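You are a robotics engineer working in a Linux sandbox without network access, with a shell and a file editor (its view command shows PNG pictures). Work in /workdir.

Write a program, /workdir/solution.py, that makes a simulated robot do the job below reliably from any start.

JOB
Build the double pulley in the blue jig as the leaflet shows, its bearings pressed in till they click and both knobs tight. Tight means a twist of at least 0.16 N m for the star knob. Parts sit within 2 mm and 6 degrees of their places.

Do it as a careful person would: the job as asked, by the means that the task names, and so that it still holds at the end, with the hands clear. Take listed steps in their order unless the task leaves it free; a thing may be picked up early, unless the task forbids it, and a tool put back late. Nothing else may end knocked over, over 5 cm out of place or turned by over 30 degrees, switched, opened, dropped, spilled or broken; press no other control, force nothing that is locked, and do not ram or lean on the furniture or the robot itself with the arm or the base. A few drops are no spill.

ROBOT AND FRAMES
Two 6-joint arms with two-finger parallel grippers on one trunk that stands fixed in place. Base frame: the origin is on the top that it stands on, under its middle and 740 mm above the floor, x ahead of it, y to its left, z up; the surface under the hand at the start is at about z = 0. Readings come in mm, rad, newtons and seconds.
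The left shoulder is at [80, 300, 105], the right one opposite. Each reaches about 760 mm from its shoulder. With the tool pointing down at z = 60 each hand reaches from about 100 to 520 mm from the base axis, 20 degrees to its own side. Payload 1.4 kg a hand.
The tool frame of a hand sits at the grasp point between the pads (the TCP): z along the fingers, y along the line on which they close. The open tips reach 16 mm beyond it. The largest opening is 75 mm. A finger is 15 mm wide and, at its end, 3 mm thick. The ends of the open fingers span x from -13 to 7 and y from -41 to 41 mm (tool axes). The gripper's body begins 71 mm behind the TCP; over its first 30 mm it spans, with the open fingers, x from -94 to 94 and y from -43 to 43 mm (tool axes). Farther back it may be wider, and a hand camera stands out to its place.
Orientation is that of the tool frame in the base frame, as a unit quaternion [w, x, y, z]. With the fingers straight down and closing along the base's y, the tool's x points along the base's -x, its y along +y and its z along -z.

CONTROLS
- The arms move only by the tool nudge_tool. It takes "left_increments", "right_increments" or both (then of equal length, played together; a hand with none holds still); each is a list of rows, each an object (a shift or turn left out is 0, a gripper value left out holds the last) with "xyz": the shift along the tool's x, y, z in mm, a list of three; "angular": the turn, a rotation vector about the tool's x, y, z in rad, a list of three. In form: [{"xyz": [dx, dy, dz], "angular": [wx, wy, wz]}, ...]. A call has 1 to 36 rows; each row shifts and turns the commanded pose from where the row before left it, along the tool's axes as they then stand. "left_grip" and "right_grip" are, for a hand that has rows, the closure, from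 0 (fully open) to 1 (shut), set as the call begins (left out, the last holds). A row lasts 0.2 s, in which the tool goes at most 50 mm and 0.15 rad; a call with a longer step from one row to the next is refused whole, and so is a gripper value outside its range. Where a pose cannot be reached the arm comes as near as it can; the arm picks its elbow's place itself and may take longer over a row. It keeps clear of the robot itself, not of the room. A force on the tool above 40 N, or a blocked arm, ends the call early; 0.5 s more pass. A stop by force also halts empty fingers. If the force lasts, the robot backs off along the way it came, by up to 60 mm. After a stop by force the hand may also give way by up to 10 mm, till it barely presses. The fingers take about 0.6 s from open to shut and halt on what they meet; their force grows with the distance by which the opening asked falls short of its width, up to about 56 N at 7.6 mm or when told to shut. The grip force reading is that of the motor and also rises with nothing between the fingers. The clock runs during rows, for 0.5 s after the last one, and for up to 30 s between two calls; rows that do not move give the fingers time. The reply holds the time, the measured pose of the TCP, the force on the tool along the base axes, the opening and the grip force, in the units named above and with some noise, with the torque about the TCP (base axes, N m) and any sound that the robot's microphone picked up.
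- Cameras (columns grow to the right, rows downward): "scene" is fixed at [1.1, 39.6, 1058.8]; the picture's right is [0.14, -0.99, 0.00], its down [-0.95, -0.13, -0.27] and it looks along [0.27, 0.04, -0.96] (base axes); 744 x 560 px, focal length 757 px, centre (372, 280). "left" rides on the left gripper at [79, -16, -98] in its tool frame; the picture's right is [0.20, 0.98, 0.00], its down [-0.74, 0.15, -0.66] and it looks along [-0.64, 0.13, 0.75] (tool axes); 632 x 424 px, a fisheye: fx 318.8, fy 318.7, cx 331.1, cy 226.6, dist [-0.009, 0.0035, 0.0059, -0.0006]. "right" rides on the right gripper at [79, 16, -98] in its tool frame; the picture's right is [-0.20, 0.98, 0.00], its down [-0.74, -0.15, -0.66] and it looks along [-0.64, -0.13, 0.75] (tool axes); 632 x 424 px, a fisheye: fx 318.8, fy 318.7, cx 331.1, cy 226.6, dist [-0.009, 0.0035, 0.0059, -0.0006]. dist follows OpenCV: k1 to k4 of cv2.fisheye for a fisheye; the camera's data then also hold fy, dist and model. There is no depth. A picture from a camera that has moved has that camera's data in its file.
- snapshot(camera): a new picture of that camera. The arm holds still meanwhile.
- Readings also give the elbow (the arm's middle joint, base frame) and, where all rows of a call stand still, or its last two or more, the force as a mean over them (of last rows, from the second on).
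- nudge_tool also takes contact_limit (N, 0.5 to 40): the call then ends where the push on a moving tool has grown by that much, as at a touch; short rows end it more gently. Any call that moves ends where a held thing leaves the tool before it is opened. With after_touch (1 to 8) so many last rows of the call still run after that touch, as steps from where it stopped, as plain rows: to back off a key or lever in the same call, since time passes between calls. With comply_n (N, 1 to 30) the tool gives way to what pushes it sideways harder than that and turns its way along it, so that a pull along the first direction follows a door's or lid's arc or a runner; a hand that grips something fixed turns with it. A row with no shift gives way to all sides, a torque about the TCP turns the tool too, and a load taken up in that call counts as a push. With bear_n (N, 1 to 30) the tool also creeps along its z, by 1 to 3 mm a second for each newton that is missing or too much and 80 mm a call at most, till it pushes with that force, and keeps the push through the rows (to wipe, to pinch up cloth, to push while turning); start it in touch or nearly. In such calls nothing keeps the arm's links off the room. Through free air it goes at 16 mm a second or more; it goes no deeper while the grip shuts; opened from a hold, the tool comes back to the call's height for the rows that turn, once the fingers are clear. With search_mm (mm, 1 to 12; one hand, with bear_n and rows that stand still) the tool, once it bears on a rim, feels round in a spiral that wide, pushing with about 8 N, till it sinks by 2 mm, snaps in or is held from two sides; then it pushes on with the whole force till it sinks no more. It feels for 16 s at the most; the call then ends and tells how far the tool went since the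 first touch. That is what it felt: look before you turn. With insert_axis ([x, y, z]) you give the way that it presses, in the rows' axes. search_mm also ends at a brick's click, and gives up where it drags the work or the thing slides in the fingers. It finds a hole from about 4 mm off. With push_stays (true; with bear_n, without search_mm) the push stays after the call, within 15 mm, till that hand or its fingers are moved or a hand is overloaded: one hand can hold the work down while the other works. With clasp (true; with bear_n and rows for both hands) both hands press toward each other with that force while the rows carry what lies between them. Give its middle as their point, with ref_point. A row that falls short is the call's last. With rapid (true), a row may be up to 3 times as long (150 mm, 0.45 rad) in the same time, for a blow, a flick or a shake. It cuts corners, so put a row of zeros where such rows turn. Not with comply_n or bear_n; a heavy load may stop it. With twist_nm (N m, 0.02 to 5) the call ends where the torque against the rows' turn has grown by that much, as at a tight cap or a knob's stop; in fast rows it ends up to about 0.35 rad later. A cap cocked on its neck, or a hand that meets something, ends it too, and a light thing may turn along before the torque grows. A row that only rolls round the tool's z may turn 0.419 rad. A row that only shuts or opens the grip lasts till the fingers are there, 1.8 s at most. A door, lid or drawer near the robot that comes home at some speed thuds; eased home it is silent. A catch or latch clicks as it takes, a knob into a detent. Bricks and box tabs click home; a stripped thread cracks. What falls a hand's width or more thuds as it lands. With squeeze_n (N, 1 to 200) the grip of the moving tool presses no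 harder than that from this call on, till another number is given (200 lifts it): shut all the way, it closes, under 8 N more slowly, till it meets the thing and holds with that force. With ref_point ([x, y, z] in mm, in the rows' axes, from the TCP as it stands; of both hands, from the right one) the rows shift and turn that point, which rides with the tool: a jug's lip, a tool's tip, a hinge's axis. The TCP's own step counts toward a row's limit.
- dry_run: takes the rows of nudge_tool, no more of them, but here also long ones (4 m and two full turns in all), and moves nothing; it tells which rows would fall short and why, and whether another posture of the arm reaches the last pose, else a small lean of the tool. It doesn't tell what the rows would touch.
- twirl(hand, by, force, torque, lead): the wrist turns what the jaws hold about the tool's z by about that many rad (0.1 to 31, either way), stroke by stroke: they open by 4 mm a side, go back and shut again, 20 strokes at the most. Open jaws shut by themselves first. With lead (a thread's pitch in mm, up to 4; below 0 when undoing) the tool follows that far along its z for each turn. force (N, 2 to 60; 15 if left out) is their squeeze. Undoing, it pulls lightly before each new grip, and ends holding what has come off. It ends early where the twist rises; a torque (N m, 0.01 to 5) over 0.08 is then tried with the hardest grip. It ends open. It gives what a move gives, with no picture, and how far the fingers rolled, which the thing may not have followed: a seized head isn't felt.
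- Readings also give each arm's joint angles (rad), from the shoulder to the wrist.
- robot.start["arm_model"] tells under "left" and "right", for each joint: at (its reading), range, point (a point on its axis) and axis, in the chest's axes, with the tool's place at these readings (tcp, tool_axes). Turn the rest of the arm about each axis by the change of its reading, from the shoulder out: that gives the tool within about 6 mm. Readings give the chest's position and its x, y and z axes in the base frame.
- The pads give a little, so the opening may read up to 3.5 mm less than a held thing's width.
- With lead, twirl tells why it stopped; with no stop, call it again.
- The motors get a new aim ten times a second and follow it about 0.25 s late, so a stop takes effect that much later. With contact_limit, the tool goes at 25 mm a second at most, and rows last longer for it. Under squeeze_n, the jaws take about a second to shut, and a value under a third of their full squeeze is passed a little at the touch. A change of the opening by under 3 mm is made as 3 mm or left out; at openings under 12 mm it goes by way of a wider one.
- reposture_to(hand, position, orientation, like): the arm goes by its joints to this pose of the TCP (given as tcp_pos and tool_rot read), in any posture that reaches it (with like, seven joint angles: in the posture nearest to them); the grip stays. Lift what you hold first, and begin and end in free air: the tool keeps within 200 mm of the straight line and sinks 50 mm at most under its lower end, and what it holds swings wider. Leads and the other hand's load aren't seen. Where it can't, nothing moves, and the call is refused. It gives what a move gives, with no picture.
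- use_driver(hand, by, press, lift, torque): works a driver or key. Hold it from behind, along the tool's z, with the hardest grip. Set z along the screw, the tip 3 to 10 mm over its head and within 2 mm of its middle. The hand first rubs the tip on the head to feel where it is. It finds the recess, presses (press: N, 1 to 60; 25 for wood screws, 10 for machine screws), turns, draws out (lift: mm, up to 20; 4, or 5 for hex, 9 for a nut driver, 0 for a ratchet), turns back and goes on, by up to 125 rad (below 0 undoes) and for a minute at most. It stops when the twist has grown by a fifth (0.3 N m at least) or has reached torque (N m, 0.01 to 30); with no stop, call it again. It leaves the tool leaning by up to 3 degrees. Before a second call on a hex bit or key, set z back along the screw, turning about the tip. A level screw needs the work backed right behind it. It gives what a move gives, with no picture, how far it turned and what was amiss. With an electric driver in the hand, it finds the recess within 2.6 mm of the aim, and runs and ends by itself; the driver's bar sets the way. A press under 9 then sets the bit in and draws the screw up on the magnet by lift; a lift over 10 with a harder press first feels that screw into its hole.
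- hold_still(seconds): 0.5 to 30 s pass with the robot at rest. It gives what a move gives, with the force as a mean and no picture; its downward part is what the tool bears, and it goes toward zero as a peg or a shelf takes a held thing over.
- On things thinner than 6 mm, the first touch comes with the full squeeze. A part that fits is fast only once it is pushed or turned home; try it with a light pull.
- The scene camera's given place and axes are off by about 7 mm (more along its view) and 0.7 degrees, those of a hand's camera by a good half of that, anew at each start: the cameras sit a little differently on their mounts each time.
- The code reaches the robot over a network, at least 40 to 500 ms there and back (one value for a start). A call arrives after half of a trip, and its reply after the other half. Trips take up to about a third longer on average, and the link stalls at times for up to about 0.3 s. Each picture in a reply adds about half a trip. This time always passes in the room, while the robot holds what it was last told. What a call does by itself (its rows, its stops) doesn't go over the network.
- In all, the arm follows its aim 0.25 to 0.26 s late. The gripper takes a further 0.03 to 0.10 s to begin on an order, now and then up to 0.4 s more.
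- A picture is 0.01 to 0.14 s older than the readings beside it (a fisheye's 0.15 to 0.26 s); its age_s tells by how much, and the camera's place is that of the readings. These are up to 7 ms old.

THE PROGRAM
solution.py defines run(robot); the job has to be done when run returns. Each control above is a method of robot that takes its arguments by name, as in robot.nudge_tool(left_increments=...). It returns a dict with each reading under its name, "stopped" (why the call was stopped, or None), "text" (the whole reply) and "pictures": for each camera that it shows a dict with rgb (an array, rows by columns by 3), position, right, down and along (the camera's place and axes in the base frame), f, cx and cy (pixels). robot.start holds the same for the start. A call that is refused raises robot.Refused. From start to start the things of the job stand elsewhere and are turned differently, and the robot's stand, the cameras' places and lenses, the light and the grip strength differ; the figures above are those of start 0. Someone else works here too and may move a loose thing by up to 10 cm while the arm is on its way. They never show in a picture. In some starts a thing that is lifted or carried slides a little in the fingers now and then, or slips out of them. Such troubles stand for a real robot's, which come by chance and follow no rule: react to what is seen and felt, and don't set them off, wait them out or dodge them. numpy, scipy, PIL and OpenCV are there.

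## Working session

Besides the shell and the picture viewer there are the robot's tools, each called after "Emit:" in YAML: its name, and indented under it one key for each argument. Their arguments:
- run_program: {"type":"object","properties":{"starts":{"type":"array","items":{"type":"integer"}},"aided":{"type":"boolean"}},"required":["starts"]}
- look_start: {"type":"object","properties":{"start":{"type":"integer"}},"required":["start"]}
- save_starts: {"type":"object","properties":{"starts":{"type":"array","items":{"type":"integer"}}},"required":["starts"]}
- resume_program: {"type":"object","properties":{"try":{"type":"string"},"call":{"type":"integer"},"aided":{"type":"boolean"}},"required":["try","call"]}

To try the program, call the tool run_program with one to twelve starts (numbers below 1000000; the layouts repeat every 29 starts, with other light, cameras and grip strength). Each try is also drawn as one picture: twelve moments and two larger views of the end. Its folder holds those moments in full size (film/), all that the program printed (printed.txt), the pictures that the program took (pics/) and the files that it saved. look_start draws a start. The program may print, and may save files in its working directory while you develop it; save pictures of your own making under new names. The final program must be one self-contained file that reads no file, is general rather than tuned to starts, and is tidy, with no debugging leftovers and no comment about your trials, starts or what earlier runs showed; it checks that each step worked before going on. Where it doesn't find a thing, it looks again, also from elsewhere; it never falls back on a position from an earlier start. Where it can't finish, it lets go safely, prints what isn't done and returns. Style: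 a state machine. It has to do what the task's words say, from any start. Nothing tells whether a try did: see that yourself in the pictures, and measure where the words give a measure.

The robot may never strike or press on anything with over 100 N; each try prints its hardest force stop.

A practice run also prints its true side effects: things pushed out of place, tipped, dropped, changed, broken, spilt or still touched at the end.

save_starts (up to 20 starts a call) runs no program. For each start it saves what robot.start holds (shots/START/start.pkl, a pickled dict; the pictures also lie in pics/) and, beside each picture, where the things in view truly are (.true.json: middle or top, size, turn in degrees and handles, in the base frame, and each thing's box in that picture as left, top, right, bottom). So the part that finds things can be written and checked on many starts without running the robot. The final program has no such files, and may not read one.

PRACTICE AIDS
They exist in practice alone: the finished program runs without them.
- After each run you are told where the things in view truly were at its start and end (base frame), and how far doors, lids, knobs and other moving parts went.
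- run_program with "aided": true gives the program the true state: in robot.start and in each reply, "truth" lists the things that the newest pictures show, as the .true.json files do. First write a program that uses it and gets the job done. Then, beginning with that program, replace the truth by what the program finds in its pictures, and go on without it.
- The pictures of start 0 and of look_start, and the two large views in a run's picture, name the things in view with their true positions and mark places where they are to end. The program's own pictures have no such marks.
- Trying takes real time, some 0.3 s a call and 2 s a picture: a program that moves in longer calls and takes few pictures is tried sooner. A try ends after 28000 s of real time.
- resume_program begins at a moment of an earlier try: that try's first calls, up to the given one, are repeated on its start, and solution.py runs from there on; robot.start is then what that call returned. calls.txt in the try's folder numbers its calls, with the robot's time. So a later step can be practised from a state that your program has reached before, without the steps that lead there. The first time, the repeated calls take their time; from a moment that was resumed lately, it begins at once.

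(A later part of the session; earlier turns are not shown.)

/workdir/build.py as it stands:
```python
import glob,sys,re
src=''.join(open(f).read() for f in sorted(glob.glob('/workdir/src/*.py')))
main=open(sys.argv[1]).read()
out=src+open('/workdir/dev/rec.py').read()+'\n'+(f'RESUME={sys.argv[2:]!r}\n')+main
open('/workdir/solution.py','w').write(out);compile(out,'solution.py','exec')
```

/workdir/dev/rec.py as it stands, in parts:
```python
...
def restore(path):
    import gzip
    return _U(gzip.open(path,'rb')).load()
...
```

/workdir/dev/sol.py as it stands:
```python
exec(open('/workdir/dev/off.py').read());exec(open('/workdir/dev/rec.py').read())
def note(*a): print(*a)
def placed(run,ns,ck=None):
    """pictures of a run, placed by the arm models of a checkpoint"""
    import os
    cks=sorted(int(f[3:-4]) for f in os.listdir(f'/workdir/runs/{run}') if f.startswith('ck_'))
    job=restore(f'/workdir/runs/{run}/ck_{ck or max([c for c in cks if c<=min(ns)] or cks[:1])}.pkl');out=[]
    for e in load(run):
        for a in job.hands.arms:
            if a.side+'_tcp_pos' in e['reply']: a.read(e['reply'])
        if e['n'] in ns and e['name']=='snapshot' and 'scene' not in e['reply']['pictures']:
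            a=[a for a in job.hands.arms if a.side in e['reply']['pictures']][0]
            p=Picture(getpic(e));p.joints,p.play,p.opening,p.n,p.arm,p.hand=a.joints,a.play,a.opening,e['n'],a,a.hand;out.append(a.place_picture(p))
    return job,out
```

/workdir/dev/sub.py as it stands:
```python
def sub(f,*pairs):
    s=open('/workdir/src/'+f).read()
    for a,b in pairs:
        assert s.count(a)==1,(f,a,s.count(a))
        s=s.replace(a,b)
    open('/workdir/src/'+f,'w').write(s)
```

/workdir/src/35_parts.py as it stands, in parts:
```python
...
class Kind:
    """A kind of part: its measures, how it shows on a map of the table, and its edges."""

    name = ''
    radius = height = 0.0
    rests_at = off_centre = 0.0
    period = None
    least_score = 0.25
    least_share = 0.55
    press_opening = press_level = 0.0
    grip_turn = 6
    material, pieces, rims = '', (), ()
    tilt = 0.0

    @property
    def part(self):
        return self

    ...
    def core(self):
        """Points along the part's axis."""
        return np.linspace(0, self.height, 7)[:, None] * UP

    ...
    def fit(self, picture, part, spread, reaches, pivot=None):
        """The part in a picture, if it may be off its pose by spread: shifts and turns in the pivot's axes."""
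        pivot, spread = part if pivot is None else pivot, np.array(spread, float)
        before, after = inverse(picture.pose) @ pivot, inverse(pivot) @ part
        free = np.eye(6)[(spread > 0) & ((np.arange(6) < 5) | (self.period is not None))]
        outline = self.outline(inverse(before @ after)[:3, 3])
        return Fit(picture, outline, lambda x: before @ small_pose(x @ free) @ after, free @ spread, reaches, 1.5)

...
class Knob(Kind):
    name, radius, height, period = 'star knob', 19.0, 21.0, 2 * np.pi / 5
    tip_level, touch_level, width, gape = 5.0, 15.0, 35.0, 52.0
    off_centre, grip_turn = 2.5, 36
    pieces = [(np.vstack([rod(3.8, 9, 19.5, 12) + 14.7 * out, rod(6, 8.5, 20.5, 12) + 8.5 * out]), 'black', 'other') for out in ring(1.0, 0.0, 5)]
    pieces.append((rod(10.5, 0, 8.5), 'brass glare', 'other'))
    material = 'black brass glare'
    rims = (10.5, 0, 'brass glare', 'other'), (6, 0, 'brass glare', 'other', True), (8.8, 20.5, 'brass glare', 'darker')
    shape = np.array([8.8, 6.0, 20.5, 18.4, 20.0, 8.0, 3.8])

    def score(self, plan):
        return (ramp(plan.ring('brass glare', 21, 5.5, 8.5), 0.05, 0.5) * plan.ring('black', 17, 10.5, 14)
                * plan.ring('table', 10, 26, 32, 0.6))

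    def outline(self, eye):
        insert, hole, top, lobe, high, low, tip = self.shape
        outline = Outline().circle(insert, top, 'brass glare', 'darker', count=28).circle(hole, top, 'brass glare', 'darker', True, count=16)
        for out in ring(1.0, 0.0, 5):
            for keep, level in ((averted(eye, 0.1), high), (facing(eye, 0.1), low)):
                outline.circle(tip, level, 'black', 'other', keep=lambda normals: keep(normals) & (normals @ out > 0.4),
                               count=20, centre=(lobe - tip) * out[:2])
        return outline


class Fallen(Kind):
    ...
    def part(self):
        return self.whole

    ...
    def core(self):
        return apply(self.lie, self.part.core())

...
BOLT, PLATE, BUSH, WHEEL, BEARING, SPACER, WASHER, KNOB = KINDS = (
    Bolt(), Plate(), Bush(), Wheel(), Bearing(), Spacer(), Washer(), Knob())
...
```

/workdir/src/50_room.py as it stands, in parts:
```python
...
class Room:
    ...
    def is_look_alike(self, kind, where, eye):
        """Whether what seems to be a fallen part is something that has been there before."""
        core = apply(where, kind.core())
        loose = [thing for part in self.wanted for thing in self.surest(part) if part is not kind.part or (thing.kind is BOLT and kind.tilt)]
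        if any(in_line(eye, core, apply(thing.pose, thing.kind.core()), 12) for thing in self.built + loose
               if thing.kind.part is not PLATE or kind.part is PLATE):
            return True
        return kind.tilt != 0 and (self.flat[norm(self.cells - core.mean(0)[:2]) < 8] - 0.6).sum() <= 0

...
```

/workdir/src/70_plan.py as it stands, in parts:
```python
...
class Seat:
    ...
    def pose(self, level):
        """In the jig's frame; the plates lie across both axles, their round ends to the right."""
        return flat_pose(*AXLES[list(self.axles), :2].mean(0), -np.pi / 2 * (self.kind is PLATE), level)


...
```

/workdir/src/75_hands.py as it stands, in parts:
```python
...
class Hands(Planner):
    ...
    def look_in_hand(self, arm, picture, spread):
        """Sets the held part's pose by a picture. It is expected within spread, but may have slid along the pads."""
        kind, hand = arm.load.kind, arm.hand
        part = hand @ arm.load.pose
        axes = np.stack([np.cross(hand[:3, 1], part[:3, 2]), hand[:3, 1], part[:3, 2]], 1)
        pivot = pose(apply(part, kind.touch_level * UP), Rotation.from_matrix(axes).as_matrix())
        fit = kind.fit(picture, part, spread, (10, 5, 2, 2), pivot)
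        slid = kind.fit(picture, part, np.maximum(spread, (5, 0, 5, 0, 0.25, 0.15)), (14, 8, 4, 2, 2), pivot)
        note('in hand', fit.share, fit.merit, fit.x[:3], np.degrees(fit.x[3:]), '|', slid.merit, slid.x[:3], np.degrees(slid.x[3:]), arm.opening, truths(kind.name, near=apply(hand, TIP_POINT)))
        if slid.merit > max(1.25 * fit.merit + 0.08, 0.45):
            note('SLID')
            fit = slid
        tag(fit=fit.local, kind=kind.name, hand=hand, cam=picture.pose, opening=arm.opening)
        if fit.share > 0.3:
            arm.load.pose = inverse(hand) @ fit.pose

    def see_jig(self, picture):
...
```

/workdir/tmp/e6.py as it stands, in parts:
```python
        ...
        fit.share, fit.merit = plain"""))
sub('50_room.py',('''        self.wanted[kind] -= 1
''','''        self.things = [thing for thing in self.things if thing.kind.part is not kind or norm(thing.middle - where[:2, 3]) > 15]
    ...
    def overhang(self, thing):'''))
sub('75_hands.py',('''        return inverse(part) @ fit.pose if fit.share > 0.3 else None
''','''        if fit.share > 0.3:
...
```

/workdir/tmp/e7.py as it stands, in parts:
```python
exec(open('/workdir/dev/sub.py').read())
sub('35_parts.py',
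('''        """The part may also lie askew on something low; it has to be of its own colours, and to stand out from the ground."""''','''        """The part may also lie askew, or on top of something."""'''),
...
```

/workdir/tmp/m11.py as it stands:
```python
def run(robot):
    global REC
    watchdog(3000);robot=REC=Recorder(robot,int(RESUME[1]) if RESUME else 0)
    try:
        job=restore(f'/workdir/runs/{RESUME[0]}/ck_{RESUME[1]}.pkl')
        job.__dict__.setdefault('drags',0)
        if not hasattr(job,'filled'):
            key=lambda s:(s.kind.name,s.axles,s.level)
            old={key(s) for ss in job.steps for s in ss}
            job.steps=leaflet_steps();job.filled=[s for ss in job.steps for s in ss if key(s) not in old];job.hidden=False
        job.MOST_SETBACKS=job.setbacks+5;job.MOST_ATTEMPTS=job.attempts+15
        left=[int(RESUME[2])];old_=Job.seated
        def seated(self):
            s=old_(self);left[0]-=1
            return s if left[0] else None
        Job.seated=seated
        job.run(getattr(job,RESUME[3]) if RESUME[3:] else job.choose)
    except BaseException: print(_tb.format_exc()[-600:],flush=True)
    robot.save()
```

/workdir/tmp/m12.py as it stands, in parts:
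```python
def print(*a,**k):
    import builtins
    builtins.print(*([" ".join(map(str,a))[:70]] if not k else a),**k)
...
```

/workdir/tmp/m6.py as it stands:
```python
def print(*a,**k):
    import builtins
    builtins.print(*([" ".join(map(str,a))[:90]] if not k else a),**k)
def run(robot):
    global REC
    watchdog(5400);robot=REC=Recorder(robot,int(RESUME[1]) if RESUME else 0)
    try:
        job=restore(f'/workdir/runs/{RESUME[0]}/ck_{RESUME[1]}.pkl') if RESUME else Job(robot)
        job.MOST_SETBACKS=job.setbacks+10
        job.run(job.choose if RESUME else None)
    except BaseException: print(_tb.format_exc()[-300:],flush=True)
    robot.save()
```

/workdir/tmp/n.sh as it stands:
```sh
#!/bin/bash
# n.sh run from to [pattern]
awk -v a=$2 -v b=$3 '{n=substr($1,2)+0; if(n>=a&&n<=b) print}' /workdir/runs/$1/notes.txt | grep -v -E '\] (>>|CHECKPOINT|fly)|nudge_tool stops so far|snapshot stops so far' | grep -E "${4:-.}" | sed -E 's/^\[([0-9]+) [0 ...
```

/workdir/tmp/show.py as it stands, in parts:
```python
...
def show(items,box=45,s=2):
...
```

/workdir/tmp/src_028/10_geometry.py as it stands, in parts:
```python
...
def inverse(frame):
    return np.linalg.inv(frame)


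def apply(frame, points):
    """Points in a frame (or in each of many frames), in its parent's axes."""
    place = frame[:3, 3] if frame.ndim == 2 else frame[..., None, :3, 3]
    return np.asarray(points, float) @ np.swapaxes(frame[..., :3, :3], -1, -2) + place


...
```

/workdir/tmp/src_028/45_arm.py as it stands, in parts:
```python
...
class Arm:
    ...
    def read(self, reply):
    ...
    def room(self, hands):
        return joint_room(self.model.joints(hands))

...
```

Emit:
resume_program:
  try: "033_start181"
  call: 396
  aided: true

```text
start 181: the program ran to its end; ended at 661 s after 51 calls; force stops 0; side effects: none; picture: runs/036_start181/film.png
truly, at the start (base frame, mm): side plate middle [221.0, 386.0, 18.0], turned -72.0 degrees; side plate middle [306.0, 414.0, 18.0], turned -72.0 degrees; axle bolt middle [372.0, -89.0, 26.0], turned 115.0 degrees; flanged bush middle [443.0, 134.0, 5.0], turned 16.0 degrees; pulley wheel middle [411.0, -166.0, 8.0], turned -83.0 degrees; spacer middle [320.0, -96.0, 4.0], turned 98.0 degrees; washer middle [297.0, -283.0, 17.0], turned -70.0 degrees; axle bolt middle [443.0, 355.0, 26.0], turned 105.0 degrees; flanged bush middle [192.0, 35.0, 5.0], turned 49.0 degrees; pulley wheel middle [204.0, 214.0, 8.0], turned -153.0 degrees; spacer middle [119.0, 26.0, 4.0], turned -2.0 degrees; washer middle [346.0, -265.0, 17.0], turned -70.0 degrees; ball bearing middle [213.0, -176.0, 5.0], turned -11.0 degrees; star knob middle [152.0, 116.0, 11.0], turned -7.0 degrees; ball bearing middle [571.0, -105.0, 5.0], turned -59.0 degrees; star knob middle [336.0, -29.0, 11.0], turned -115.0 degrees
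truly, at the end (base frame, mm): side plate middle [221.0, 386.0, 18.0], turned -72.0 degrees; side plate middle [328.0, 124.0, 18.0], turned -90.0 degrees; axle bolt middle [328.0, 85.0, 36.0], turned 150.0 degrees; pulley wheel middle [328.0, 85.0, 30.0], turned -26.0 degrees; spacer middle [320.0, -96.0, 4.0], turned 98.0 degrees; washer middle [297.0, -283.0, 17.0], turned -70.0 degrees; axle bolt middle [328.0, 165.0, 36.0], turned 90.0 degrees; pulley wheel middle [328.0, 165.0, 30.0], turned -166.0 degrees; spacer middle [119.0, 26.0, 4.0], turned -2.0 degrees; washer middle [346.0, -265.0, 17.0], turned -70.0 degrees; ball bearing middle [328.0, 165.0, 34.0], turned 61.0 degrees; star knob middle [152.0, 116.0, 11.0], turned -7.0 degrees; ball bearing middle [328.0, 85.0, 34.0], turned -90.0 degrees; star knob middle [336.0, -29.0, 11.0], turned -115.0 degrees; washer pegs middle [322.0, -274.0, 10.0], turned -70.0 degrees; pulley leaflet middle [580.0, 144.0, 133.0], turned -90.0 degrees
```

```bash
cd /workdir && python3 - <<'E'
exec(open('dev/sub.py').read())
sub('75_hands.py',("""        if fit.share > 0.3:
            return inverse(part) @ fit.pose
""","""        if fit.share > (0.5 if kind is BOLT else 0.3) and fit.pose[2, 3] > part[2, 3] - 4:
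            return inverse(part) @ fit.pose
"""))
E
W=140 tmp/n.sh 033_start178 487 560 'INJECT|DROP|SETBACK|DO |SEATED|tip |way out|felt|fallen' | head -20; python3 build.py tmp/m11.py 033_start178 502 1 inspect
```

```text
487 SEATED? spacer on the left 0.4 [-0.1 -0.7 6.5] <314,20 z19-39 y0 t90>
502 felt -8.0
505 fallen spacer 0.0 [444.6 -82.5 -0.1 ] 1.0 0.7 0.7 0.3 <445,-73 z0-8 y-11 t0>
508 fallen spacer 1.5 [413.2 152.8 0.0] 1.0 0.7 0.5 0.3 <313,20 z20-40 y-10 t90>
511 fallen spacer 0.0 [444.2 -84.1 -0.0] 1.0 0.9 0.8 0.4 <445,-73 z0-8 y-11 t0>
511 DO spacer on the left right 0.4 False [445.2 -83.5 ] 0.0 pitch 0.0
514 fallen spacer 0.0 [445.2 -85.2 -0.0] 1.0 0.8 0.7 0.7 <445,-73 z0-8 y-11 t0>
541 SEATED? spacer on the left 0.5 [0.8 -1.2 -0.4] <328,64 z39-47 y79 t0>
544 fallen spacer 1.5 [425.8 44.0 -0.7] 1.0 0.7 0.5 0.3 <328,64 z39-47 y79 t0>
547 fallen spacer 1.5 [414.2 31.0 -0.0] 1.0 0.6 0.5 0.3 <328,64 z39-47 y79 t0>
```

Emit:
resume_program:
  try: "033_start178"
  call: 502
  aided: true

```text
start 178: the program ran to its end; ended at 763 s after 73 calls; force stops 0; side effects: none; picture: runs/037_start178/film.png
truly, at the start (base frame, mm): side plate middle [317.0, 315.0, 18.0], turned -94.0 degrees; side plate middle [407.0, 309.0, 18.0], turned -94.0 degrees; axle bolt middle [221.0, 312.0, 26.0], turned 4.0 degrees; flanged bush middle [208.0, 367.0, 5.0], turned -142.0 degrees; pulley wheel middle [241.0, -207.0, 8.0], turned -112.0 degrees; spacer middle [316.0, -192.0, 4.0], turned -79.0 degrees; washer middle [351.0, -307.0, 17.0], turned -109.0 degrees; axle bolt middle [260.0, -91.0, 26.0], turned -37.0 degrees; flanged bush middle [270.0, -25.0, 5.0], turned -167.0 degrees; pulley wheel middle [385.0, -196.0, 8.0], turned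 169.0 degrees; spacer middle [445.0, -73.0, 4.0], turned -11.0 degrees; washer middle [400.0, -324.0, 17.0], turned -109.0 degrees; ball bearing middle [182.0, -48.0, 5.0], turned 21.0 degrees; star knob middle [411.0, 145.0, 11.0], turned 0.0 degrees; ball bearing middle [421.0, -453.0, 5.0], turned 89.0 degrees; star knob middle [406.0, 57.0, 11.0], turned 163.0 degrees
truly, at the end (base frame, mm): side plate middle [327.0, 25.0, 18.0], turned -90.0 degrees; side plate middle [407.0, 309.0, 18.0], turned -94.0 degrees; axle bolt middle [328.0, -15.0, 36.0], turned -30.0 degrees; pulley wheel middle [328.0, 66.0, 30.0], turned -113.0 degrees; spacer middle [327.0, 65.0, 43.0], turned 51.0 degrees; washer middle [351.0, -307.0, 17.0], turned -109.0 degrees; axle bolt middle [328.0, 65.0, 36.0], turned -30.0 degrees; pulley wheel middle [328.0, -16.0, 30.0], turned 159.0 degrees; spacer middle [445.0, -73.0, 4.0], turned -11.0 degrees; washer middle [400.0, -324.0, 17.0], turned -109.0 degrees; ball bearing middle [328.0, 66.0, 34.0], turned 21.0 degrees; star knob middle [415.0, 151.0, 11.0], turned 18.0 degrees; ball bearing middle [328.0, -16.0, 34.0], turned 99.0 degrees; star knob middle [408.0, 54.0, 11.0], turned 157.0 degrees; plate rest middle [362.0, 312.0, 8.0], turned -94.0 degrees; pulley leaflet middle [591.0, 55.0, 133.0], turned -95.0 degrees
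```

```bash
cd /workdir && W=140 tmp/n.sh 037_start178 487 600 'INJECT|DROP|SETBACK|DO |SEATED|tip |way out|felt|fallen|gripped' | head -40; python3 - <<'E'
exec(open('/workdir/tmp/show.py').read())
job=restore('runs/033_start178/ck_502.pkl')
for t in job.room.things: print(t.kind.name,t.kind.tilt,t.pose[:3,3].round(),round(t.belief,2))
E
```

```text
504 SEATED? ball bearing on the left 0.8 [-0.4 -0.3 -0.5] <327,65 z28-39 y28 t0>
506 SEATED? ball bearing on the right 0.8 [0.3 -0.8 -0.2 ] <328,-15 z29-39 y88 t0>
509 fallen spacer 1.5 [315.3 10.5 14.6] 1.0 0.8 0.8 0.7 <313,20 z20-40 y-10 t90>
509 fallen spacer 0.0 [443. -83.6 -0.1] 1.0 0.8 0.7 0.4 <445,-73 z0-8 y-11 t0>
509 fallen spacer 1.5 [413.7 30.5 0.0] 1.0 0.7 0.6 0.3 <313,20 z20-40 y-10 t90>
509 DO spacer on the left right 9.6 False [315.3 10.5] 1.5 pitch 0.1
512 fallen spacer 0.0 [442.4 -84.4 -0.1] 1.0 0.8 0.6 0.3 <445,-73 z0-8 y-11 t0>
512 fallen spacer 1.5 [314.8 13.0 14.0] 1.0 0.7 0.6 0.4 <313,20 z20-40 y-10 t90>
521 gripped 18.9
521 tip 2.3 [-0.8 -0.9 ] [2.2 2.4 ] [200. -140. 34.9]
535 fallen spacer 0.0 [206.1 -153.3 -1.0] 1.0 1.0 0.8 0.4 <205,-143 z0-8 y105 t0>
535 DO spacer on the left right 0.0 False [206.1 -153.3 ] 0.0 pitch 0.0
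537 fallen spacer 0.0 [206.1 -153.5 0.1] 1.0 0.8 0.7 0.7 <205,-143 z0-8 y105 t0>
544 gripped 19.2
575 SEATED? spacer on the left 0.5 [-0.3 0.0 0.8] <327,65 z39-47 y51 t0>
star knob 0.0 [411. 136.   0.] 3.7
side plate 0.0 [409. 299.  16.] 1.52
star knob 0.0 [408.  46.   0.] 5.8
spacer 0.0 [445. -84.   0.] 10.21
spacer 0.0 [180. -60.   0.] 0.21
washer 0.0 [ 352. -317.   16.] 4.25
washer 0.0 [ 401. -338.   16.] 4.01
```

```bash
cd /workdir && python3 - <<'E'
exec(open('dev/sub.py').read())
sub('50_room.py',("""apply(thing.pose, thing.kind.core()), 12) for""","""apply(thing.pose, thing.kind.core()), thing.kind.core_radius) for"""))
sub('35_parts.py',("""    rests_at = off_centre = 0.0
""","""    rests_at = off_centre = 0.0
    core_radius = 12.0
"""),("off_centre, grip_turn = 2.5, 36","off_centre, core_radius, grip_turn = 2.5, 18.0, 36"))
E
cp -r src tmp/src_038; python3 build.py tmp/m6.py; df -h /workdir | tail -1
```

```text
/dev/vda        252G  7.2G   74G   9% /
```

Emit:
run_program:
  starts: [302,303,304,305,307,308,309,310,311,312,313,314]
  aided: true

```text
start 302: the program ran to its end; ended at 992 s after 648 calls; force stops 0; side effects: none; picture: runs/038_start302/film.png
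truly, at the start (base frame, mm): side plate middle [232.0, 416.0, 18.0], turned -65.0 degrees; side plate middle [313.0, 454.0, 18.0], turned -65.0 degrees; axle bolt middle [462.0, 134.0, 26.0], turned 12.0 degrees; flanged bush middle [283.0, 266.0, 5.0], turned -24.0 degrees; pulley wheel middle [422.0, -18.0, 8.0], turned 102.0 degrees; spacer middle [226.0, -267.0, 4.0], turned -107.0 degrees; washer middle [370.0, -304.0, 17.0], turned -123.0 degrees; axle bolt middle [443.0, 80.0, 26.0], turned -51.0 degrees; flanged bush middle [277.0, 216.0, 5.0], turned 100.0 degrees; pulley wheel middle [156.0, 171.0, 8.0], turned 33.0 degrees; spacer middle [387.0, 160.0, 4.0], turned -65.0 degrees; washer middle [414.0, -332.0, 17.0], turned -123.0 degrees; ball bearing middle [227.0, -84.0, 5.0], turned -130.0 degrees; star knob middle [315.0, -128.0, 11.0], turned -11.0 degrees; ball bearing middle [222.0, 13.0, 5.0], turned -109.0 degrees; star knob middle [414.0, -171.0, 11.0], turned 136.0 degrees
truly, at the end (base frame, mm): side plate middle [328.0, 75.0, 48.0], turned -90.0 degrees; side plate middle [328.0, 75.0, 18.0], turned -90.0 degrees; axle bolt middle [328.0, 35.0, 36.0], turned -37.0 degrees; pulley wheel middle [328.0, 35.0, 30.0], turned 109.0 degrees; washer middle [328.0, 35.0, 51.0], turned -138.0 degrees; pulley wheel middle [328.0, 115.0, 30.0], turned 84.0 degrees; washer middle [328.0, 115.0, 51.0], turned 171.0 degrees; star knob middle [327.0, 114.0, 64.0], turned -138.0 degrees; star knob middle [327.0, 36.0, 64.0], turned 132.0 degrees; plate rest middle [272.0, 435.0, 8.0], turned -65.0 degrees; washer pegs middle [392.0, -318.0, 10.0], turned -123.0 degrees; hex key middle [548.0, -285.0, 3.0], turned -115.0 degrees; enamel mug middle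 [568.0, -455.0, 40.0], turned 50.0 degrees; notebook middle [608.0, 425.0, 7.0], turned -84.0 degrees; tape measure middle [638.0, -255.0, 33.0], turned -70.0 degrees; pencil middle [538.0, 595.0, 4.0], turned -75.0 degrees
Done.

start 303: the program ran to its end; ended at 967 s after 634 calls; force stops 0; side effects: none; picture: runs/038_start303/film.png
truly, at the start (base frame, mm): side plate middle [300.0, 393.0, 18.0], turned -75.0 degrees; side plate middle [387.0, 417.0, 18.0], turned -75.0 degrees; axle bolt middle [144.0, -86.0, 26.0], turned -7.0 degrees; flanged bush middle [329.0, 216.0, 5.0], turned -95.0 degrees; pulley wheel middle [250.0, -241.0, 8.0], turned -128.0 degrees; spacer middle [381.0, -214.0, 4.0], turned -87.0 degrees; axle bolt middle [425.0, -10.0, 26.0], turned 164.0 degrees; flanged bush middle [269.0, -55.0, 5.0], turned 33.0 degrees; pulley wheel middle [195.0, -1.0, 8.0], turned 157.0 degrees; spacer middle [321.0, -187.0, 4.0], turned -122.0 degrees; washer middle [247.0, -364.0, 17.0], turned -86.0 degrees; ball bearing middle [416.0, -360.0, 5.0], turned -175.0 degrees; star knob middle [130.0, 146.0, 11.0], turned -138.0 degrees; ball bearing middle [431.0, -98.0, 5.0], turned 51.0 degrees; star knob middle [261.0, -117.0, 11.0], turned 48.0 degrees; plate rest middle [343.0, 405.0, 8.0], turned -75.0 degrees
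truly, at the end (base frame, mm): side plate middle [328.0, 25.0, 18.0], turned -90.0 degrees; side plate middle [328.0, 25.0, 48.0], turned -90.0 degrees; pulley wheel middle [328.0, -15.0, 30.0], turned -177.0 degrees; washer middle [328.0, 65.0, 51.0], turned -88.0 degrees; axle bolt middle [328.0, -15.0, 36.0], turned 144.0 degrees; pulley wheel middle [328.0, 65.0, 30.0], turned 178.0 degrees; washer middle [328.0, -15.0, 51.0], turned -106.0 degrees; star knob middle [327.0, 65.0, 64.0], turned 179.0 degrees; star knob middle [329.0, -15.0, 64.0], turned 12.0 degrees; washer pegs middle [221.0, -366.0, 10.0], turned -86.0 degrees; plate rest middle [343.0, 405.0, 8.0], turned -75.0 degrees; hex key middle [548.0, -335.0, 3.0], turned -115.0 degrees; enamel mug middle [568.0, -505.0, 40.0], turned 50.0 degrees; pencil middle [538.0, 545.0, 4.0], turned -75.0 degrees; notebook middle [608.0, 375.0, 7.0], turned -84.0 degrees; tape measure middle [638.0, -305.0, 33.0], turned -70.0 degrees
Done.

start 304: the program ran to its end; ended at 975 s after 644 calls; force stops 0; side effects: none; picture: runs/038_start304/film.png
truly, at the start (base frame, mm): side plate middle [196.0, 333.0, 18.0], turned -75.0 degrees; side plate middle [283.0, 356.0, 18.0], turned -75.0 degrees; axle bolt middle [144.0, -17.0, 26.0], turned 130.0 degrees; flanged bush middle [278.0, 201.0, 5.0], turned -94.0 degrees; pulley wheel middle [231.0, -191.0, 8.0], turned 3.0 degrees; spacer middle [271.0, -69.0, 4.0], turned 77.0 degrees; washer middle [213.0, -380.0, 17.0], turned -67.0 degrees; axle bolt middle [449.0, 10.0, 26.0], turned -151.0 degrees; flanged bush middle [418.0, 89.0, 5.0], turned 67.0 degrees; pulley wheel middle [428.0, -62.0, 8.0], turned -179.0 degrees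; spacer middle [432.0, -362.0, 4.0], turned 141.0 degrees; washer middle [261.0, -360.0, 17.0], turned -67.0 degrees; ball bearing middle [382.0, -141.0, 5.0], turned 93.0 degrees; star knob middle [156.0, 70.0, 11.0], turned -49.0 degrees; ball bearing middle [229.0, 5.0, 5.0], turned -19.0 degrees; star knob middle [337.0, -232.0, 11.0], turned 178.0 degrees
truly, at the end (base frame, mm): side plate middle [329.0, 25.0, 48.0], turned -90.0 degrees; side plate middle [328.0, 24.0, 18.0], turned -90.0 degrees; pulley wheel middle [328.0, -15.0, 30.0], turned -15.0 degrees; washer middle [328.0, -15.0, 50.0], turned -93.0 degrees; axle bolt middle [328.0, -15.0, 36.0], turned -157.0 degrees; pulley wheel middle [328.0, 65.0, 30.0], turned -123.0 degrees; washer middle [328.0, 65.0, 51.0], turned -137.0 degrees; star knob middle [328.0, 64.0, 64.0], turned -109.0 degrees; star knob middle [327.0, -15.0, 64.0], turned -169.0 degrees; plate rest middle [240.0, 345.0, 8.0], turned -75.0 degrees; washer pegs middle [237.0, -370.0, 10.0], turned -67.0 degrees; hex key middle [548.0, -335.0, 3.0], turned -115.0 degrees; enamel mug middle [568.0, -505.0, 40.0], turned 50.0 degrees; pencil middle [538.0, 545.0, 4.0], turned -75.0 degrees; notebook middle [608.0, 375.0, 7.0], turned -84.0 degrees; tape measure middle [638.0, -305.0, 33.0], turned -70.0 degrees
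Setback: the ball bearing does not show under the hand
Done.

start 305: the program ran to its end; ended at 1045 s after 686 calls; force stops 0; side effects: none; picture: runs/038_start305/film.png
truly, at the start (base frame, mm): side plate middle [333.0, 506.0, 18.0], turned -96.0 degrees; side plate middle [423.0, 495.0, 18.0], turned -96.0 degrees; axle bolt middle [322.0, 322.0, 26.0], turned 55.0 degrees; flanged bush middle [403.0, 299.0, 5.0], turned -86.0 degrees; pulley wheel middle [266.0, -57.0, 8.0], turned -175.0 degrees; spacer middle [379.0, -88.0, 4.0], turned -16.0 degrees; washer middle [298.0, -232.0, 17.0], turned -63.0 degrees; axle bolt middle [431.0, 122.0, 26.0], turned -16.0 degrees; flanged bush middle [391.0, 370.0, 5.0], turned 168.0 degrees; pulley wheel middle [442.0, -8.0, 8.0], turned 119.0 degrees; spacer middle [172.0, -15.0, 4.0], turned -109.0 degrees; washer middle [344.0, -208.0, 17.0], turned -63.0 degrees; ball bearing middle [142.0, -207.0, 5.0], turned -2.0 degrees; star knob middle [160.0, 223.0, 11.0], turned 55.0 degrees; ball bearing middle [240.0, 112.0, 5.0], turned 136.0 degrees; star knob middle [409.0, -196.0, 11.0], turned -15.0 degrees
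truly, at the end (base frame, mm): side plate middle [328.0, 124.0, 48.0], turned -90.0 degrees; side plate middle [328.0, 125.0, 18.0], turned -90.0 degrees; pulley wheel middle [328.0, 165.0, 30.0], turned 179.0 degrees; washer middle [328.0, 85.0, 51.0], turned -53.0 degrees; pulley wheel middle [328.0, 85.0, 30.0], turned 178.0 degrees; star knob middle [329.0, 165.0, 64.0], turned -19.0 degrees; star knob middle [328.0, 84.0, 64.0], turned -109.0 degrees; washer pegs middle [321.0, -221.0, 10.0], turned -64.0 degrees; plate rest middle [378.0, 501.0, 8.0], turned -97.0 degrees; enamel mug middle [568.0, -405.0, 40.0], turned 50.0 degrees; hex key middle [548.0, -235.0, 3.0], turned -115.0 degrees; notebook middle [608.0, 475.0, 7.0], turned -84.0 degrees; pulley leaflet middle [597.0, 125.0, 133.0], turned -90.0 degrees; pencil middle [538.0, 645.0, 4.0], turned -75.0 degrees; tape measure middle [638.0, -205.0, 33.0], turned -70.0 degrees; insulating tape middle [668.0, -325.0, 10.0], turned -90.0 degrees
Setback: the pulley wheel does not show under the hand
Done.

start 307: the program ran to its end; ended at 656 s after 441 calls; force stops 0; side effects: none; picture: runs/038_start307/film.png
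truly, at the start (base frame, mm): side plate middle [339.0, 464.0, 18.0], turned -76.0 degrees; side plate middle [426.0, 486.0, 18.0], turned -76.0 degrees; axle bolt middle [304.0, 260.0, 26.0], turned 11.0 degrees; flanged bush middle [496.0, 352.0, 5.0], turned -47.0 degrees; pulley wheel middle [208.0, -8.0, 8.0], turned -100.0 degrees; spacer middle [315.0, -45.0, 4.0], turned 27.0 degrees; washer middle [356.0, -195.0, 17.0], turned -99.0 degrees; axle bolt middle [243.0, 377.0, 26.0], turned -44.0 degrees; flanged bush middle [346.0, 273.0, 5.0], turned 174.0 degrees; pulley wheel middle [202.0, -128.0, 8.0], turned 175.0 degrees; spacer middle [197.0, -235.0, 4.0], turned 0.0 degrees; washer middle [407.0, -203.0, 17.0], turned -99.0 degrees; ball bearing middle [445.0, -279.0, 5.0], turned 102.0 degrees; star knob middle [391.0, -65.0, 11.0], turned -21.0 degrees; ball bearing middle [442.0, 56.0, 5.0], turned 153.0 degrees; star knob middle [186.0, 110.0, 11.0], turned -134.0 degrees
truly, at the end (base frame, mm): side plate middle [415.0, 145.0, 2.0], turned -91.0 degrees; side plate middle [426.0, 486.0, 18.0], turned -76.0 degrees; axle bolt middle [399.0, 93.0, 8.0], turned 119.0 degrees; flanged bush middle [496.0, 352.0, 5.0], turned -47.0 degrees; pulley wheel middle [208.0, -8.0, 8.0], turned -100.0 degrees; spacer middle [315.0, -45.0, 4.0], turned 27.0 degrees; washer middle [356.0, -195.0, 17.0], turned -99.0 degrees; axle bolt middle [353.0, 239.0, 7.0], turned 90.0 degrees; flanged bush middle [346.0, 273.0, 5.0], turned 174.0 degrees; pulley wheel middle [202.0, -128.0, 8.0], turned 175.0 degrees; spacer middle [197.0, -235.0, 4.0], turned 0.0 degrees; washer middle [407.0, -203.0, 17.0], turned -99.0 degrees; ball bearing middle [445.0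, -279.0, 5.0], turned 102.0 degrees; star knob middle [391.0, -65.0, 11.0], turned -21.0 degrees; ball bearing middle [442.0, 56.0, 5.0], turned 153.0 degrees; star knob middle [186.0, 110.0, 11.0], turned -134.0 degrees
Setback: the side plate slipped out of the left hand
Setback: the grip on the axle bolt is 0 mm wide
Setback: the grip on the axle bolt is 0 mm wide
Setback: the grip on the axle bolt is 0 mm wide
Setback: the grip on the axle bolt is 0 mm wide
Setback: the grip on the axle bolt is 0 mm wide
Setback: the grip on the axle bolt is 0 mm wide
Setback: the grip on the axle bolt is 0 mm wide
Setback: the grip on the axle bolt is 0 mm wide
Setback: the grip on the axle bolt is 0 mm wide
Setback: the grip on the axle bolt is 0 mm wide
Not done: axle bolt on the left, axle bolt on the right, side plate, flanged bush on the l

start 308: the program ran to its end; ended at 984 s after 616 calls; force stops 1, the hardest at 42 N; side effects: none; picture: runs/038_start308/film.png
truly, at the start (base frame, mm): side plate middle [249.0, 271.0, 18.0], turned -95.0 degrees; side plate middle [339.0, 263.0, 18.0], turned -95.0 degrees; axle bolt middle [352.0, 441.0, 26.0], turned 54.0 degrees; flanged bush middle [140.0, 11.0, 5.0], turned 156.0 degrees; pulley wheel middle [438.0, 46.0, 8.0], turned 19.0 degrees; spacer middle [459.0, -317.0, 4.0], turned 82.0 degrees; washer middle [347.0, -236.0, 17.0], turned -110.0 degrees; axle bolt middle [251.0, 86.0, 26.0], turned 176.0 degrees; flanged bush middle [188.0, 128.0, 5.0], turned -58.0 degrees; pulley wheel middle [445.0, -73.0, 8.0], turned 20.0 degrees; spacer middle [290.0, -322.0, 4.0], turned 110.0 degrees; washer middle [395.0, -254.0, 17.0], turned -110.0 degrees; ball bearing middle [211.0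, 17.0, 5.0], turned -125.0 degrees; star knob middle [253.0, -98.0, 11.0], turned -84.0 degrees; ball bearing middle [470.0, -151.0, 5.0], turned 77.0 degrees; star knob middle [429.0, 230.0, 11.0], turned -111.0 degrees
truly, at the end (base frame, mm): side plate middle [327.0, 25.0, 18.0], turned -90.0 degrees; side plate middle [328.0, 25.0, 48.0], turned -90.0 degrees; pulley wheel middle [328.0, 64.0, 30.0], turned 17.0 degrees; washer middle [328.0, 65.0, 51.0], turned -159.0 degrees; pulley wheel middle [328.0, -15.0, 30.0], turned 22.0 degrees; washer middle [328.0, -15.0, 51.0], turned -114.0 degrees; star knob middle [328.0, 64.0, 64.0], turned -63.0 degrees; star knob middle [327.0, -15.0, 64.0], turned 160.0 degrees; plate rest middle [294.0, 267.0, 8.0], turned -95.0 degrees; washer pegs middle [371.0, -245.0, 10.0], turned -110.0 degrees; hex key middle [548.0, -335.0, 3.0], turned -115.0 degrees; pencil middle [538.0, 545.0, 4.0], turned -75.0 degrees; notebook middle [608.0, 375.0, 7.0], turned -84.0 degrees; enamel mug middle [568.0, -505.0, 40.0], turned 50.0 degrees; duct tape middle [648.0, 545.0, 24.0], turned -90.0 degrees; tape measure middle [638.0, -305.0, 33.0], turned -70.0 degrees
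Done.

start 309: the program ran to its end; ended at 867 s after 644 calls; force stops 0; side effects: none; picture: runs/038_start309/film.png
truly, at the start (base frame, mm): side plate middle [342.0, 258.0, 18.0], turned -82.0 degrees; side plate middle [431.0, 271.0, 18.0], turned -82.0 degrees; axle bolt middle [83.0, 168.0, 26.0], turned 89.0 degrees; flanged bush middle [420.0, 101.0, 5.0], turned -12.0 degrees; pulley wheel middle [236.0, -231.0, 8.0], turned -171.0 degrees; spacer middle [347.0, -369.0, 4.0], turned -39.0 degrees; washer middle [176.0, -432.0, 17.0], turned -84.0 degrees; axle bolt middle [464.0, -15.0, 26.0], turned -146.0 degrees; flanged bush middle [376.0, -211.0, 5.0], turned 74.0 degrees; pulley wheel middle [471.0, -330.0, 8.0], turned 0.0 degrees; spacer middle [435.0, -399.0, 4.0], turned 54.0 degrees; washer middle [228.0, -427.0, 17.0], turned -84.0 degrees; ball bearing middle [415.0, -147.0, 5.0], turned 13.0 degrees; star knob middle [247.0, -92.0, 11.0], turned 102.0 degrees; ball bearing middle [308.0, -245.0, 5.0], turned 1.0 degrees; star knob middle [386.0, -295.0, 11.0], turned -149.0 degrees
truly, at the end (base frame, mm): side plate middle [328.0, -75.0, 18.0], turned -90.0 degrees; side plate middle [329.0, -75.0, 48.0], turned -90.0 degrees; axle bolt middle [328.0, -35.0, 36.0], turned -36.0 degrees; pulley wheel middle [328.0, -35.0, 30.0], turned -173.0 degrees; washer middle [328.0, -115.0, 51.0], turned -82.0 degrees; axle bolt middle [328.0, -115.0, 36.0], turned -157.0 degrees; pulley wheel middle [328.0, -115.0, 30.0], turned 30.0 degrees; star knob middle [328.0, -114.0, 64.0], turned 113.0 degrees; star knob middle [327.0, -35.0, 64.0], turned -167.0 degrees; washer pegs middle [202.0, -429.0, 10.0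], turned -84.0 degrees; plate rest middle [387.0, 264.0, 8.0], turned -82.0 degrees; hex key middle [548.0, -435.0, 3.0], turned -115.0 degrees; pencil middle [538.0, 445.0, 4.0], turned -75.0 degrees; tape measure middle [638.0, -405.0, 33.0], turned -70.0 degrees; notebook middle [608.0, 275.0, 7.0], turned -84.0 degrees; enamel mug middle [568.0, -605.0, 40.0], turned 50.0 degrees
Done.

start 310: the program ran to its end; ended at 1213 s after 699 calls; force stops 0; side effects: none; picture: runs/038_start310/film.png
truly, at the start (base frame, mm): side plate middle [308.0, 320.0, 18.0], turned -94.0 degrees; side plate middle [397.0, 314.0, 18.0], turned -94.0 degrees; axle bolt middle [429.0, -90.0, 26.0], turned -114.0 degrees; flanged bush middle [450.0, 6.0, 5.0], turned 74.0 degrees; pulley wheel middle [217.0, -366.0, 8.0], turned 71.0 degrees; spacer middle [220.0, -116.0, 4.0], turned 97.0 degrees; washer middle [368.0, -293.0, 17.0], turned -62.0 degrees; axle bolt middle [210.0, 136.0, 26.0], turned -18.0 degrees; flanged bush middle [215.0, 476.0, 5.0], turned -41.0 degrees; pulley wheel middle [432.0, 109.0, 8.0], turned 8.0 degrees; spacer middle [284.0, -266.0, 4.0], turned 131.0 degrees; washer middle [414.0, -269.0, 17.0], turned -62.0 degrees; ball bearing middle [250.0, -21.0, 5.0], turned -174.0 degrees; star knob middle [202.0, 48.0, 11.0], turned -69.0 degrees; ball bearing middle [172.0, -263.0, 5.0], turned 108.0 degrees; star knob middle [361.0, -188.0, 11.0], turned 133.0 degrees
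truly, at the end (base frame, mm): side plate middle [328.0, 25.0, 48.0], turned -90.0 degrees; side plate middle [328.0, 25.0, 18.0], turned -89.0 degrees; axle bolt middle [328.0, -15.0, 36.0], turned -97.0 degrees; pulley wheel middle [328.0, -15.0, 30.0], turned 6.0 degrees; washer middle [328.0, 65.0, 51.0], turned -49.0 degrees; pulley wheel middle [328.0, 65.0, 30.0], turned 12.0 degrees; washer middle [328.0, -15.0, 51.0], turned -96.0 degrees; star knob middle [328.0, 64.0, 64.0], turned -110.0 degrees; star knob middle [328.0, -16.0, 64.0], turned -93.0 degrees; plate rest middle [353.0, 317.0, 8.0], turned -94.0 degrees; washer pegs middle [391.0, -281.0, 10.0], turned -62.0 degrees; hex key middle [548.0, -335.0, 3.0], turned -115.0 degrees; pencil middle [538.0, 545.0, 4.0], turned -75.0 degrees; notebook middle [608.0, 375.0, 7.0], turned -84.0 degrees; enamel mug middle [568.0, -505.0, 40.0], turned 50.0 degrees; tape measure middle [638.0, -305.0, 33.0], turned -70.0 degrees
Setback: the flanged bush slipped out of the left hand
Setback: the ball bearing does not show under the hand
Setback: the ball bearing slipped out of the right hand
Done.

start 311: the program ran to its end; ended at 1159 s after 679 calls; force stops 0; side effects: none; picture: runs/038_start311/film.png
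truly, at the start (base frame, mm): side plate middle [192.0, 410.0, 18.0], turned -111.0 degrees; side plate middle [276.0, 377.0, 18.0], turned -111.0 degrees; axle bolt middle [129.0, 190.0, 26.0], turned 62.0 degrees; flanged bush middle [346.0, 228.0, 5.0], turned -108.0 degrees; pulley wheel middle [456.0, -239.0, 8.0], turned 101.0 degrees; spacer middle [387.0, -117.0, 4.0], turned -37.0 degrees; washer middle [190.0, -237.0, 17.0], turned -125.0 degrees; axle bolt middle [437.0, 347.0, 26.0], turned 106.0 degrees; flanged bush middle [445.0, 103.0, 5.0], turned -83.0 degrees; pulley wheel middle [230.0, 30.0, 8.0], turned 43.0 degrees; spacer middle [365.0, -385.0, 4.0], turned 55.0 degrees; washer middle [232.0, -266.0, 17.0], turned -125.0 degrees; ball bearing middle [438.0, 21.0, 5.0], turned -53.0 degrees; star knob middle [173.0, 130.0, 11.0], turned 4.0 degrees; ball bearing middle [361.0, -67.0, 5.0], turned 17.0 degrees; star knob middle [450.0, -114.0, 11.0], turned 90.0 degrees
truly, at the end (base frame, mm): side plate middle [328.0, 75.0, 48.0], turned -90.0 degrees; side plate middle [328.0, 75.0, 18.0], turned -90.0 degrees; axle bolt middle [328.0, 35.0, 36.0], turned 83.0 degrees; pulley wheel middle [328.0, 35.0, 30.0], turned 16.0 degrees; washer middle [328.0, 115.0, 51.0], turned -127.0 degrees; pulley wheel middle [328.0, 115.0, 30.0], turned 31.0 degrees; washer middle [328.0, 35.0, 51.0], turned -140.0 degrees; star knob middle [328.0, 114.0, 64.0], turned -97.0 degrees; star knob middle [329.0, 35.0, 64.0], turned 17.0 degrees; plate rest middle [234.0, 394.0, 8.0], turned -111.0 degrees; washer pegs middle [211.0, -252.0, 10.0], turned -125.0 degrees; hex key middle [548.0, -285.0, 3.0], turned -115.0 degrees; enamel mug middle [568.0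, -455.0, 40.0], turned 50.0 degrees; tape measure middle [638.0, -255.0, 33.0], turned -70.0 degrees; notebook middle [608.0, 425.0, 7.0], turned -84.0 degrees; pencil middle [538.0, 595.0, 4.0], turned -75.0 degrees
Setback: the ball bearing does not show under the hand
Done.

start 312: the program ran to its end; ended at 1129 s after 898 calls; force stops 0; side effects: none; picture: runs/038_start312/film.png
truly, at the start (base frame, mm): side plate middle [338.0, 398.0, 18.0], turned -118.0 degrees; side plate middle [418.0, 356.0, 18.0], turned -118.0 degrees; axle bolt middle [391.0, 199.0, 26.0], turned -11.0 degrees; flanged bush middle [333.0, 512.0, 5.0], turned 63.0 degrees; pulley wheel middle [261.0, -38.0, 8.0], turned -87.0 degrees; spacer middle [473.0, -42.0, 4.0], turned 8.0 degrees; washer middle [217.0, -199.0, 17.0], turned -77.0 degrees; axle bolt middle [323.0, 8.0, 26.0], turned 24.0 degrees; flanged bush middle [212.0, 59.0, 5.0], turned -128.0 degrees; pulley wheel middle [261.0, -324.0, 8.0], turned -38.0 degrees; spacer middle [430.0, -189.0, 4.0], turned 157.0 degrees; washer middle [268.0, -187.0, 17.0], turned -77.0 degrees; ball bearing middle [404.0, -296.0, 5.0], turned -12.0 degrees; star knob middle [271.0, 240.0, 11.0], turned -119.0 degrees; ball bearing middle [379.0, -29.0, 5.0], turned -34.0 degrees; star knob middle [324.0, -111.0, 11.0], turned -115.0 degrees
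truly, at the end (base frame, mm): side plate middle [328.0, 124.0, 18.0], turned -90.0 degrees; side plate middle [328.0, 125.0, 48.0], turned -90.0 degrees; pulley wheel middle [328.0, 165.0, 30.0], turned -79.0 degrees; pulley wheel middle [328.0, 85.0, 30.0], turned -1.0 degrees; washer middle [328.0, 85.0, 51.0], turned -54.0 degrees; star knob middle [327.0, 164.0, 64.0], turned -134.0 degrees; star knob middle [327.0, 85.0, 64.0], turned 179.0 degrees; plate rest middle [378.0, 377.0, 8.0], turned -118.0 degrees; washer pegs middle [242.0, -195.0, 10.0], turned -78.0 degrees; enamel mug middle [568.0, -405.0, 40.0], turned 50.0 degrees; hex key middle [548.0, -235.0, 3.0], turned -115.0 degrees; notebook middle [608.0, 475.0, 7.0], turned -84.0 degrees; pulley leaflet middle [610.0, 152.0, 133.0], turned -88.0 degrees; pencil middle [538.0, 645.0, 4.0], turned -75.0 degrees; tape measure middle [638.0, -205.0, 33.0], turned -70.0 degrees; insulating tape middle [668.0, -325.0, 10.0], turned -90.0 degrees
Done.

start 313: the program ran to its end; ended at 1207 s after 719 calls; force stops 0; side effects: none; picture: runs/038_start313/film.png
truly, at the start (base frame, mm): side plate middle [299.0, 465.0, 18.0], turned -82.0 degrees; side plate middle [388.0, 478.0, 18.0], turned -82.0 degrees; axle bolt middle [89.0, 417.0, 26.0], turned -148.0 degrees; flanged bush middle [393.0, 327.0, 5.0], turned 166.0 degrees; pulley wheel middle [345.0, -50.0, 8.0], turned -150.0 degrees; spacer middle [418.0, 140.0, 4.0], turned -145.0 degrees; washer middle [232.0, -267.0, 17.0], turned -67.0 degrees; axle bolt middle [459.0, 254.0, 26.0], turned 27.0 degrees; flanged bush middle [207.0, 179.0, 5.0], turned -47.0 degrees; pulley wheel middle [142.0, -32.0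, 8.0], turned 140.0 degrees; spacer middle [249.0, 84.0, 4.0], turned -43.0 degrees; washer middle [280.0, -247.0, 17.0], turned -67.0 degrees; ball bearing middle [438.0, -43.0, 5.0], turned 5.0 degrees; star knob middle [313.0, 296.0, 11.0], turned -30.0 degrees; ball bearing middle [399.0, 202.0, 5.0], turned -10.0 degrees; star knob middle [371.0, -150.0, 11.0], turned -10.0 degrees
truly, at the end (base frame, mm): side plate middle [328.0, 124.0, 48.0], turned -90.0 degrees; side plate middle [328.0, 124.0, 18.0], turned -90.0 degrees; pulley wheel middle [328.0, 85.0, 30.0], turned 123.0 degrees; pulley wheel middle [328.0, 164.0, 30.0], turned 139.0 degrees; washer middle [328.0, 85.0, 51.0], turned -110.0 degrees; star knob middle [328.0, 164.0, 64.0], turned -96.0 degrees; star knob middle [328.0, 84.0, 64.0], turned -110.0 degrees; washer pegs middle [256.0, -257.0, 10.0], turned -67.0 degrees; plate rest middle [343.0, 471.0, 8.0], turned -82.0 degrees; enamel mug middle [568.0, -405.0, 40.0], turned 50.0 degrees; hex key middle [548.0, -235.0, 3.0], turned -115.0 degrees; notebook middle [608.0, 475.0, 7.0], turned -84.0 degrees; pulley leaflet middle [602.0, 137.0, 133.0], turned -87.0 degrees; tape measure middle [638.0, -205.0, 33.0], turned -70.0 degrees; pencil middle [538.0, 645.0, 4.0], turned -75.0 degrees; insulating tape middle [668.0, -325.0, 10.0], turned -90.0 degrees
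Setback: the star knob does not show under the hand
Done.

start 314: the program ran to its end; ended at 1081 s after 721 calls; force stops 0; side effects: none; picture: runs/038_start314/film.png
truly, at the start (base frame, mm): side plate middle [321.0, 504.0, 18.0], turned -98.0 degrees; side plate middle [410.0, 491.0, 18.0], turned -98.0 degrees; axle bolt middle [189.0, -46.0, 26.0], turned -35.0 degrees; flanged bush middle [245.0, 316.0, 5.0], turned -164.0 degrees; pulley wheel middle [258.0, -71.0, 8.0], turned 2.0 degrees; spacer middle [118.0, -155.0, 4.0], turned -129.0 degrees; washer middle [326.0, -278.0, 17.0], turned -82.0 degrees; axle bolt middle [336.0, 309.0, 26.0], turned 73.0 degrees; flanged bush middle [517.0, 350.0, 5.0], turned 109.0 degrees; pulley wheel middle [392.0, -148.0, 8.0], turned 94.0 degrees; spacer middle [405.0, -7.0, 4.0], turned -115.0 degrees; washer middle [378.0, -270.0, 17.0], turned -82.0 degrees; ball bearing middle [129.0, -26.0, 5.0], turned -13.0 degrees; star knob middle [229.0, 199.0, 11.0], turned 131.0 degrees; ball bearing middle [181.0, 119.0, 5.0], turned -91.0 degrees; star knob middle [463.0, -220.0, 11.0], turned 137.0 degrees
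truly, at the end (base frame, mm): side plate middle [328.0, 125.0, 18.0], turned -90.0 degrees; side plate middle [328.0, 125.0, 48.0], turned -90.0 degrees; pulley wheel middle [328.0, 165.0, 30.0], turned -1.0 degrees; washer middle [328.0, 85.0, 51.0], turned -135.0 degrees; axle bolt middle [328.0, 165.0, 36.0], turned 84.0 degrees; pulley wheel middle [328.0, 85.0, 30.0], turned 42.0 degrees; washer middle [328.0, 165.0, 51.0], turned -54.0 degrees; star knob middle [329.0, 165.0, 64.0], turned 19.0 degrees; star knob middle [329.0, 86.0, 64.0], turned 41.0 degrees; washer pegs middle [352.0, -276.0, 10.0], turned -83.0 degrees; plate rest middle [365.0, 497.0, 8.0], turned -98.0 degrees; enamel mug middle [568.0, -405.0, 40.0], turned 50.0 degrees; hex key middle [548.0, -235.0, 3.0], turned -115.0 degrees; notebook middle [608.0, 475.0, 7.0], turned -84.0 degrees; tape measure middle [638.0, -205.0, 33.0], turned -70.0 degrees; insulating tape middle [668.0, -325.0, 10.0], turned -90.0 degrees
Setback: the flanged bush does not show under the hand
Done.
```

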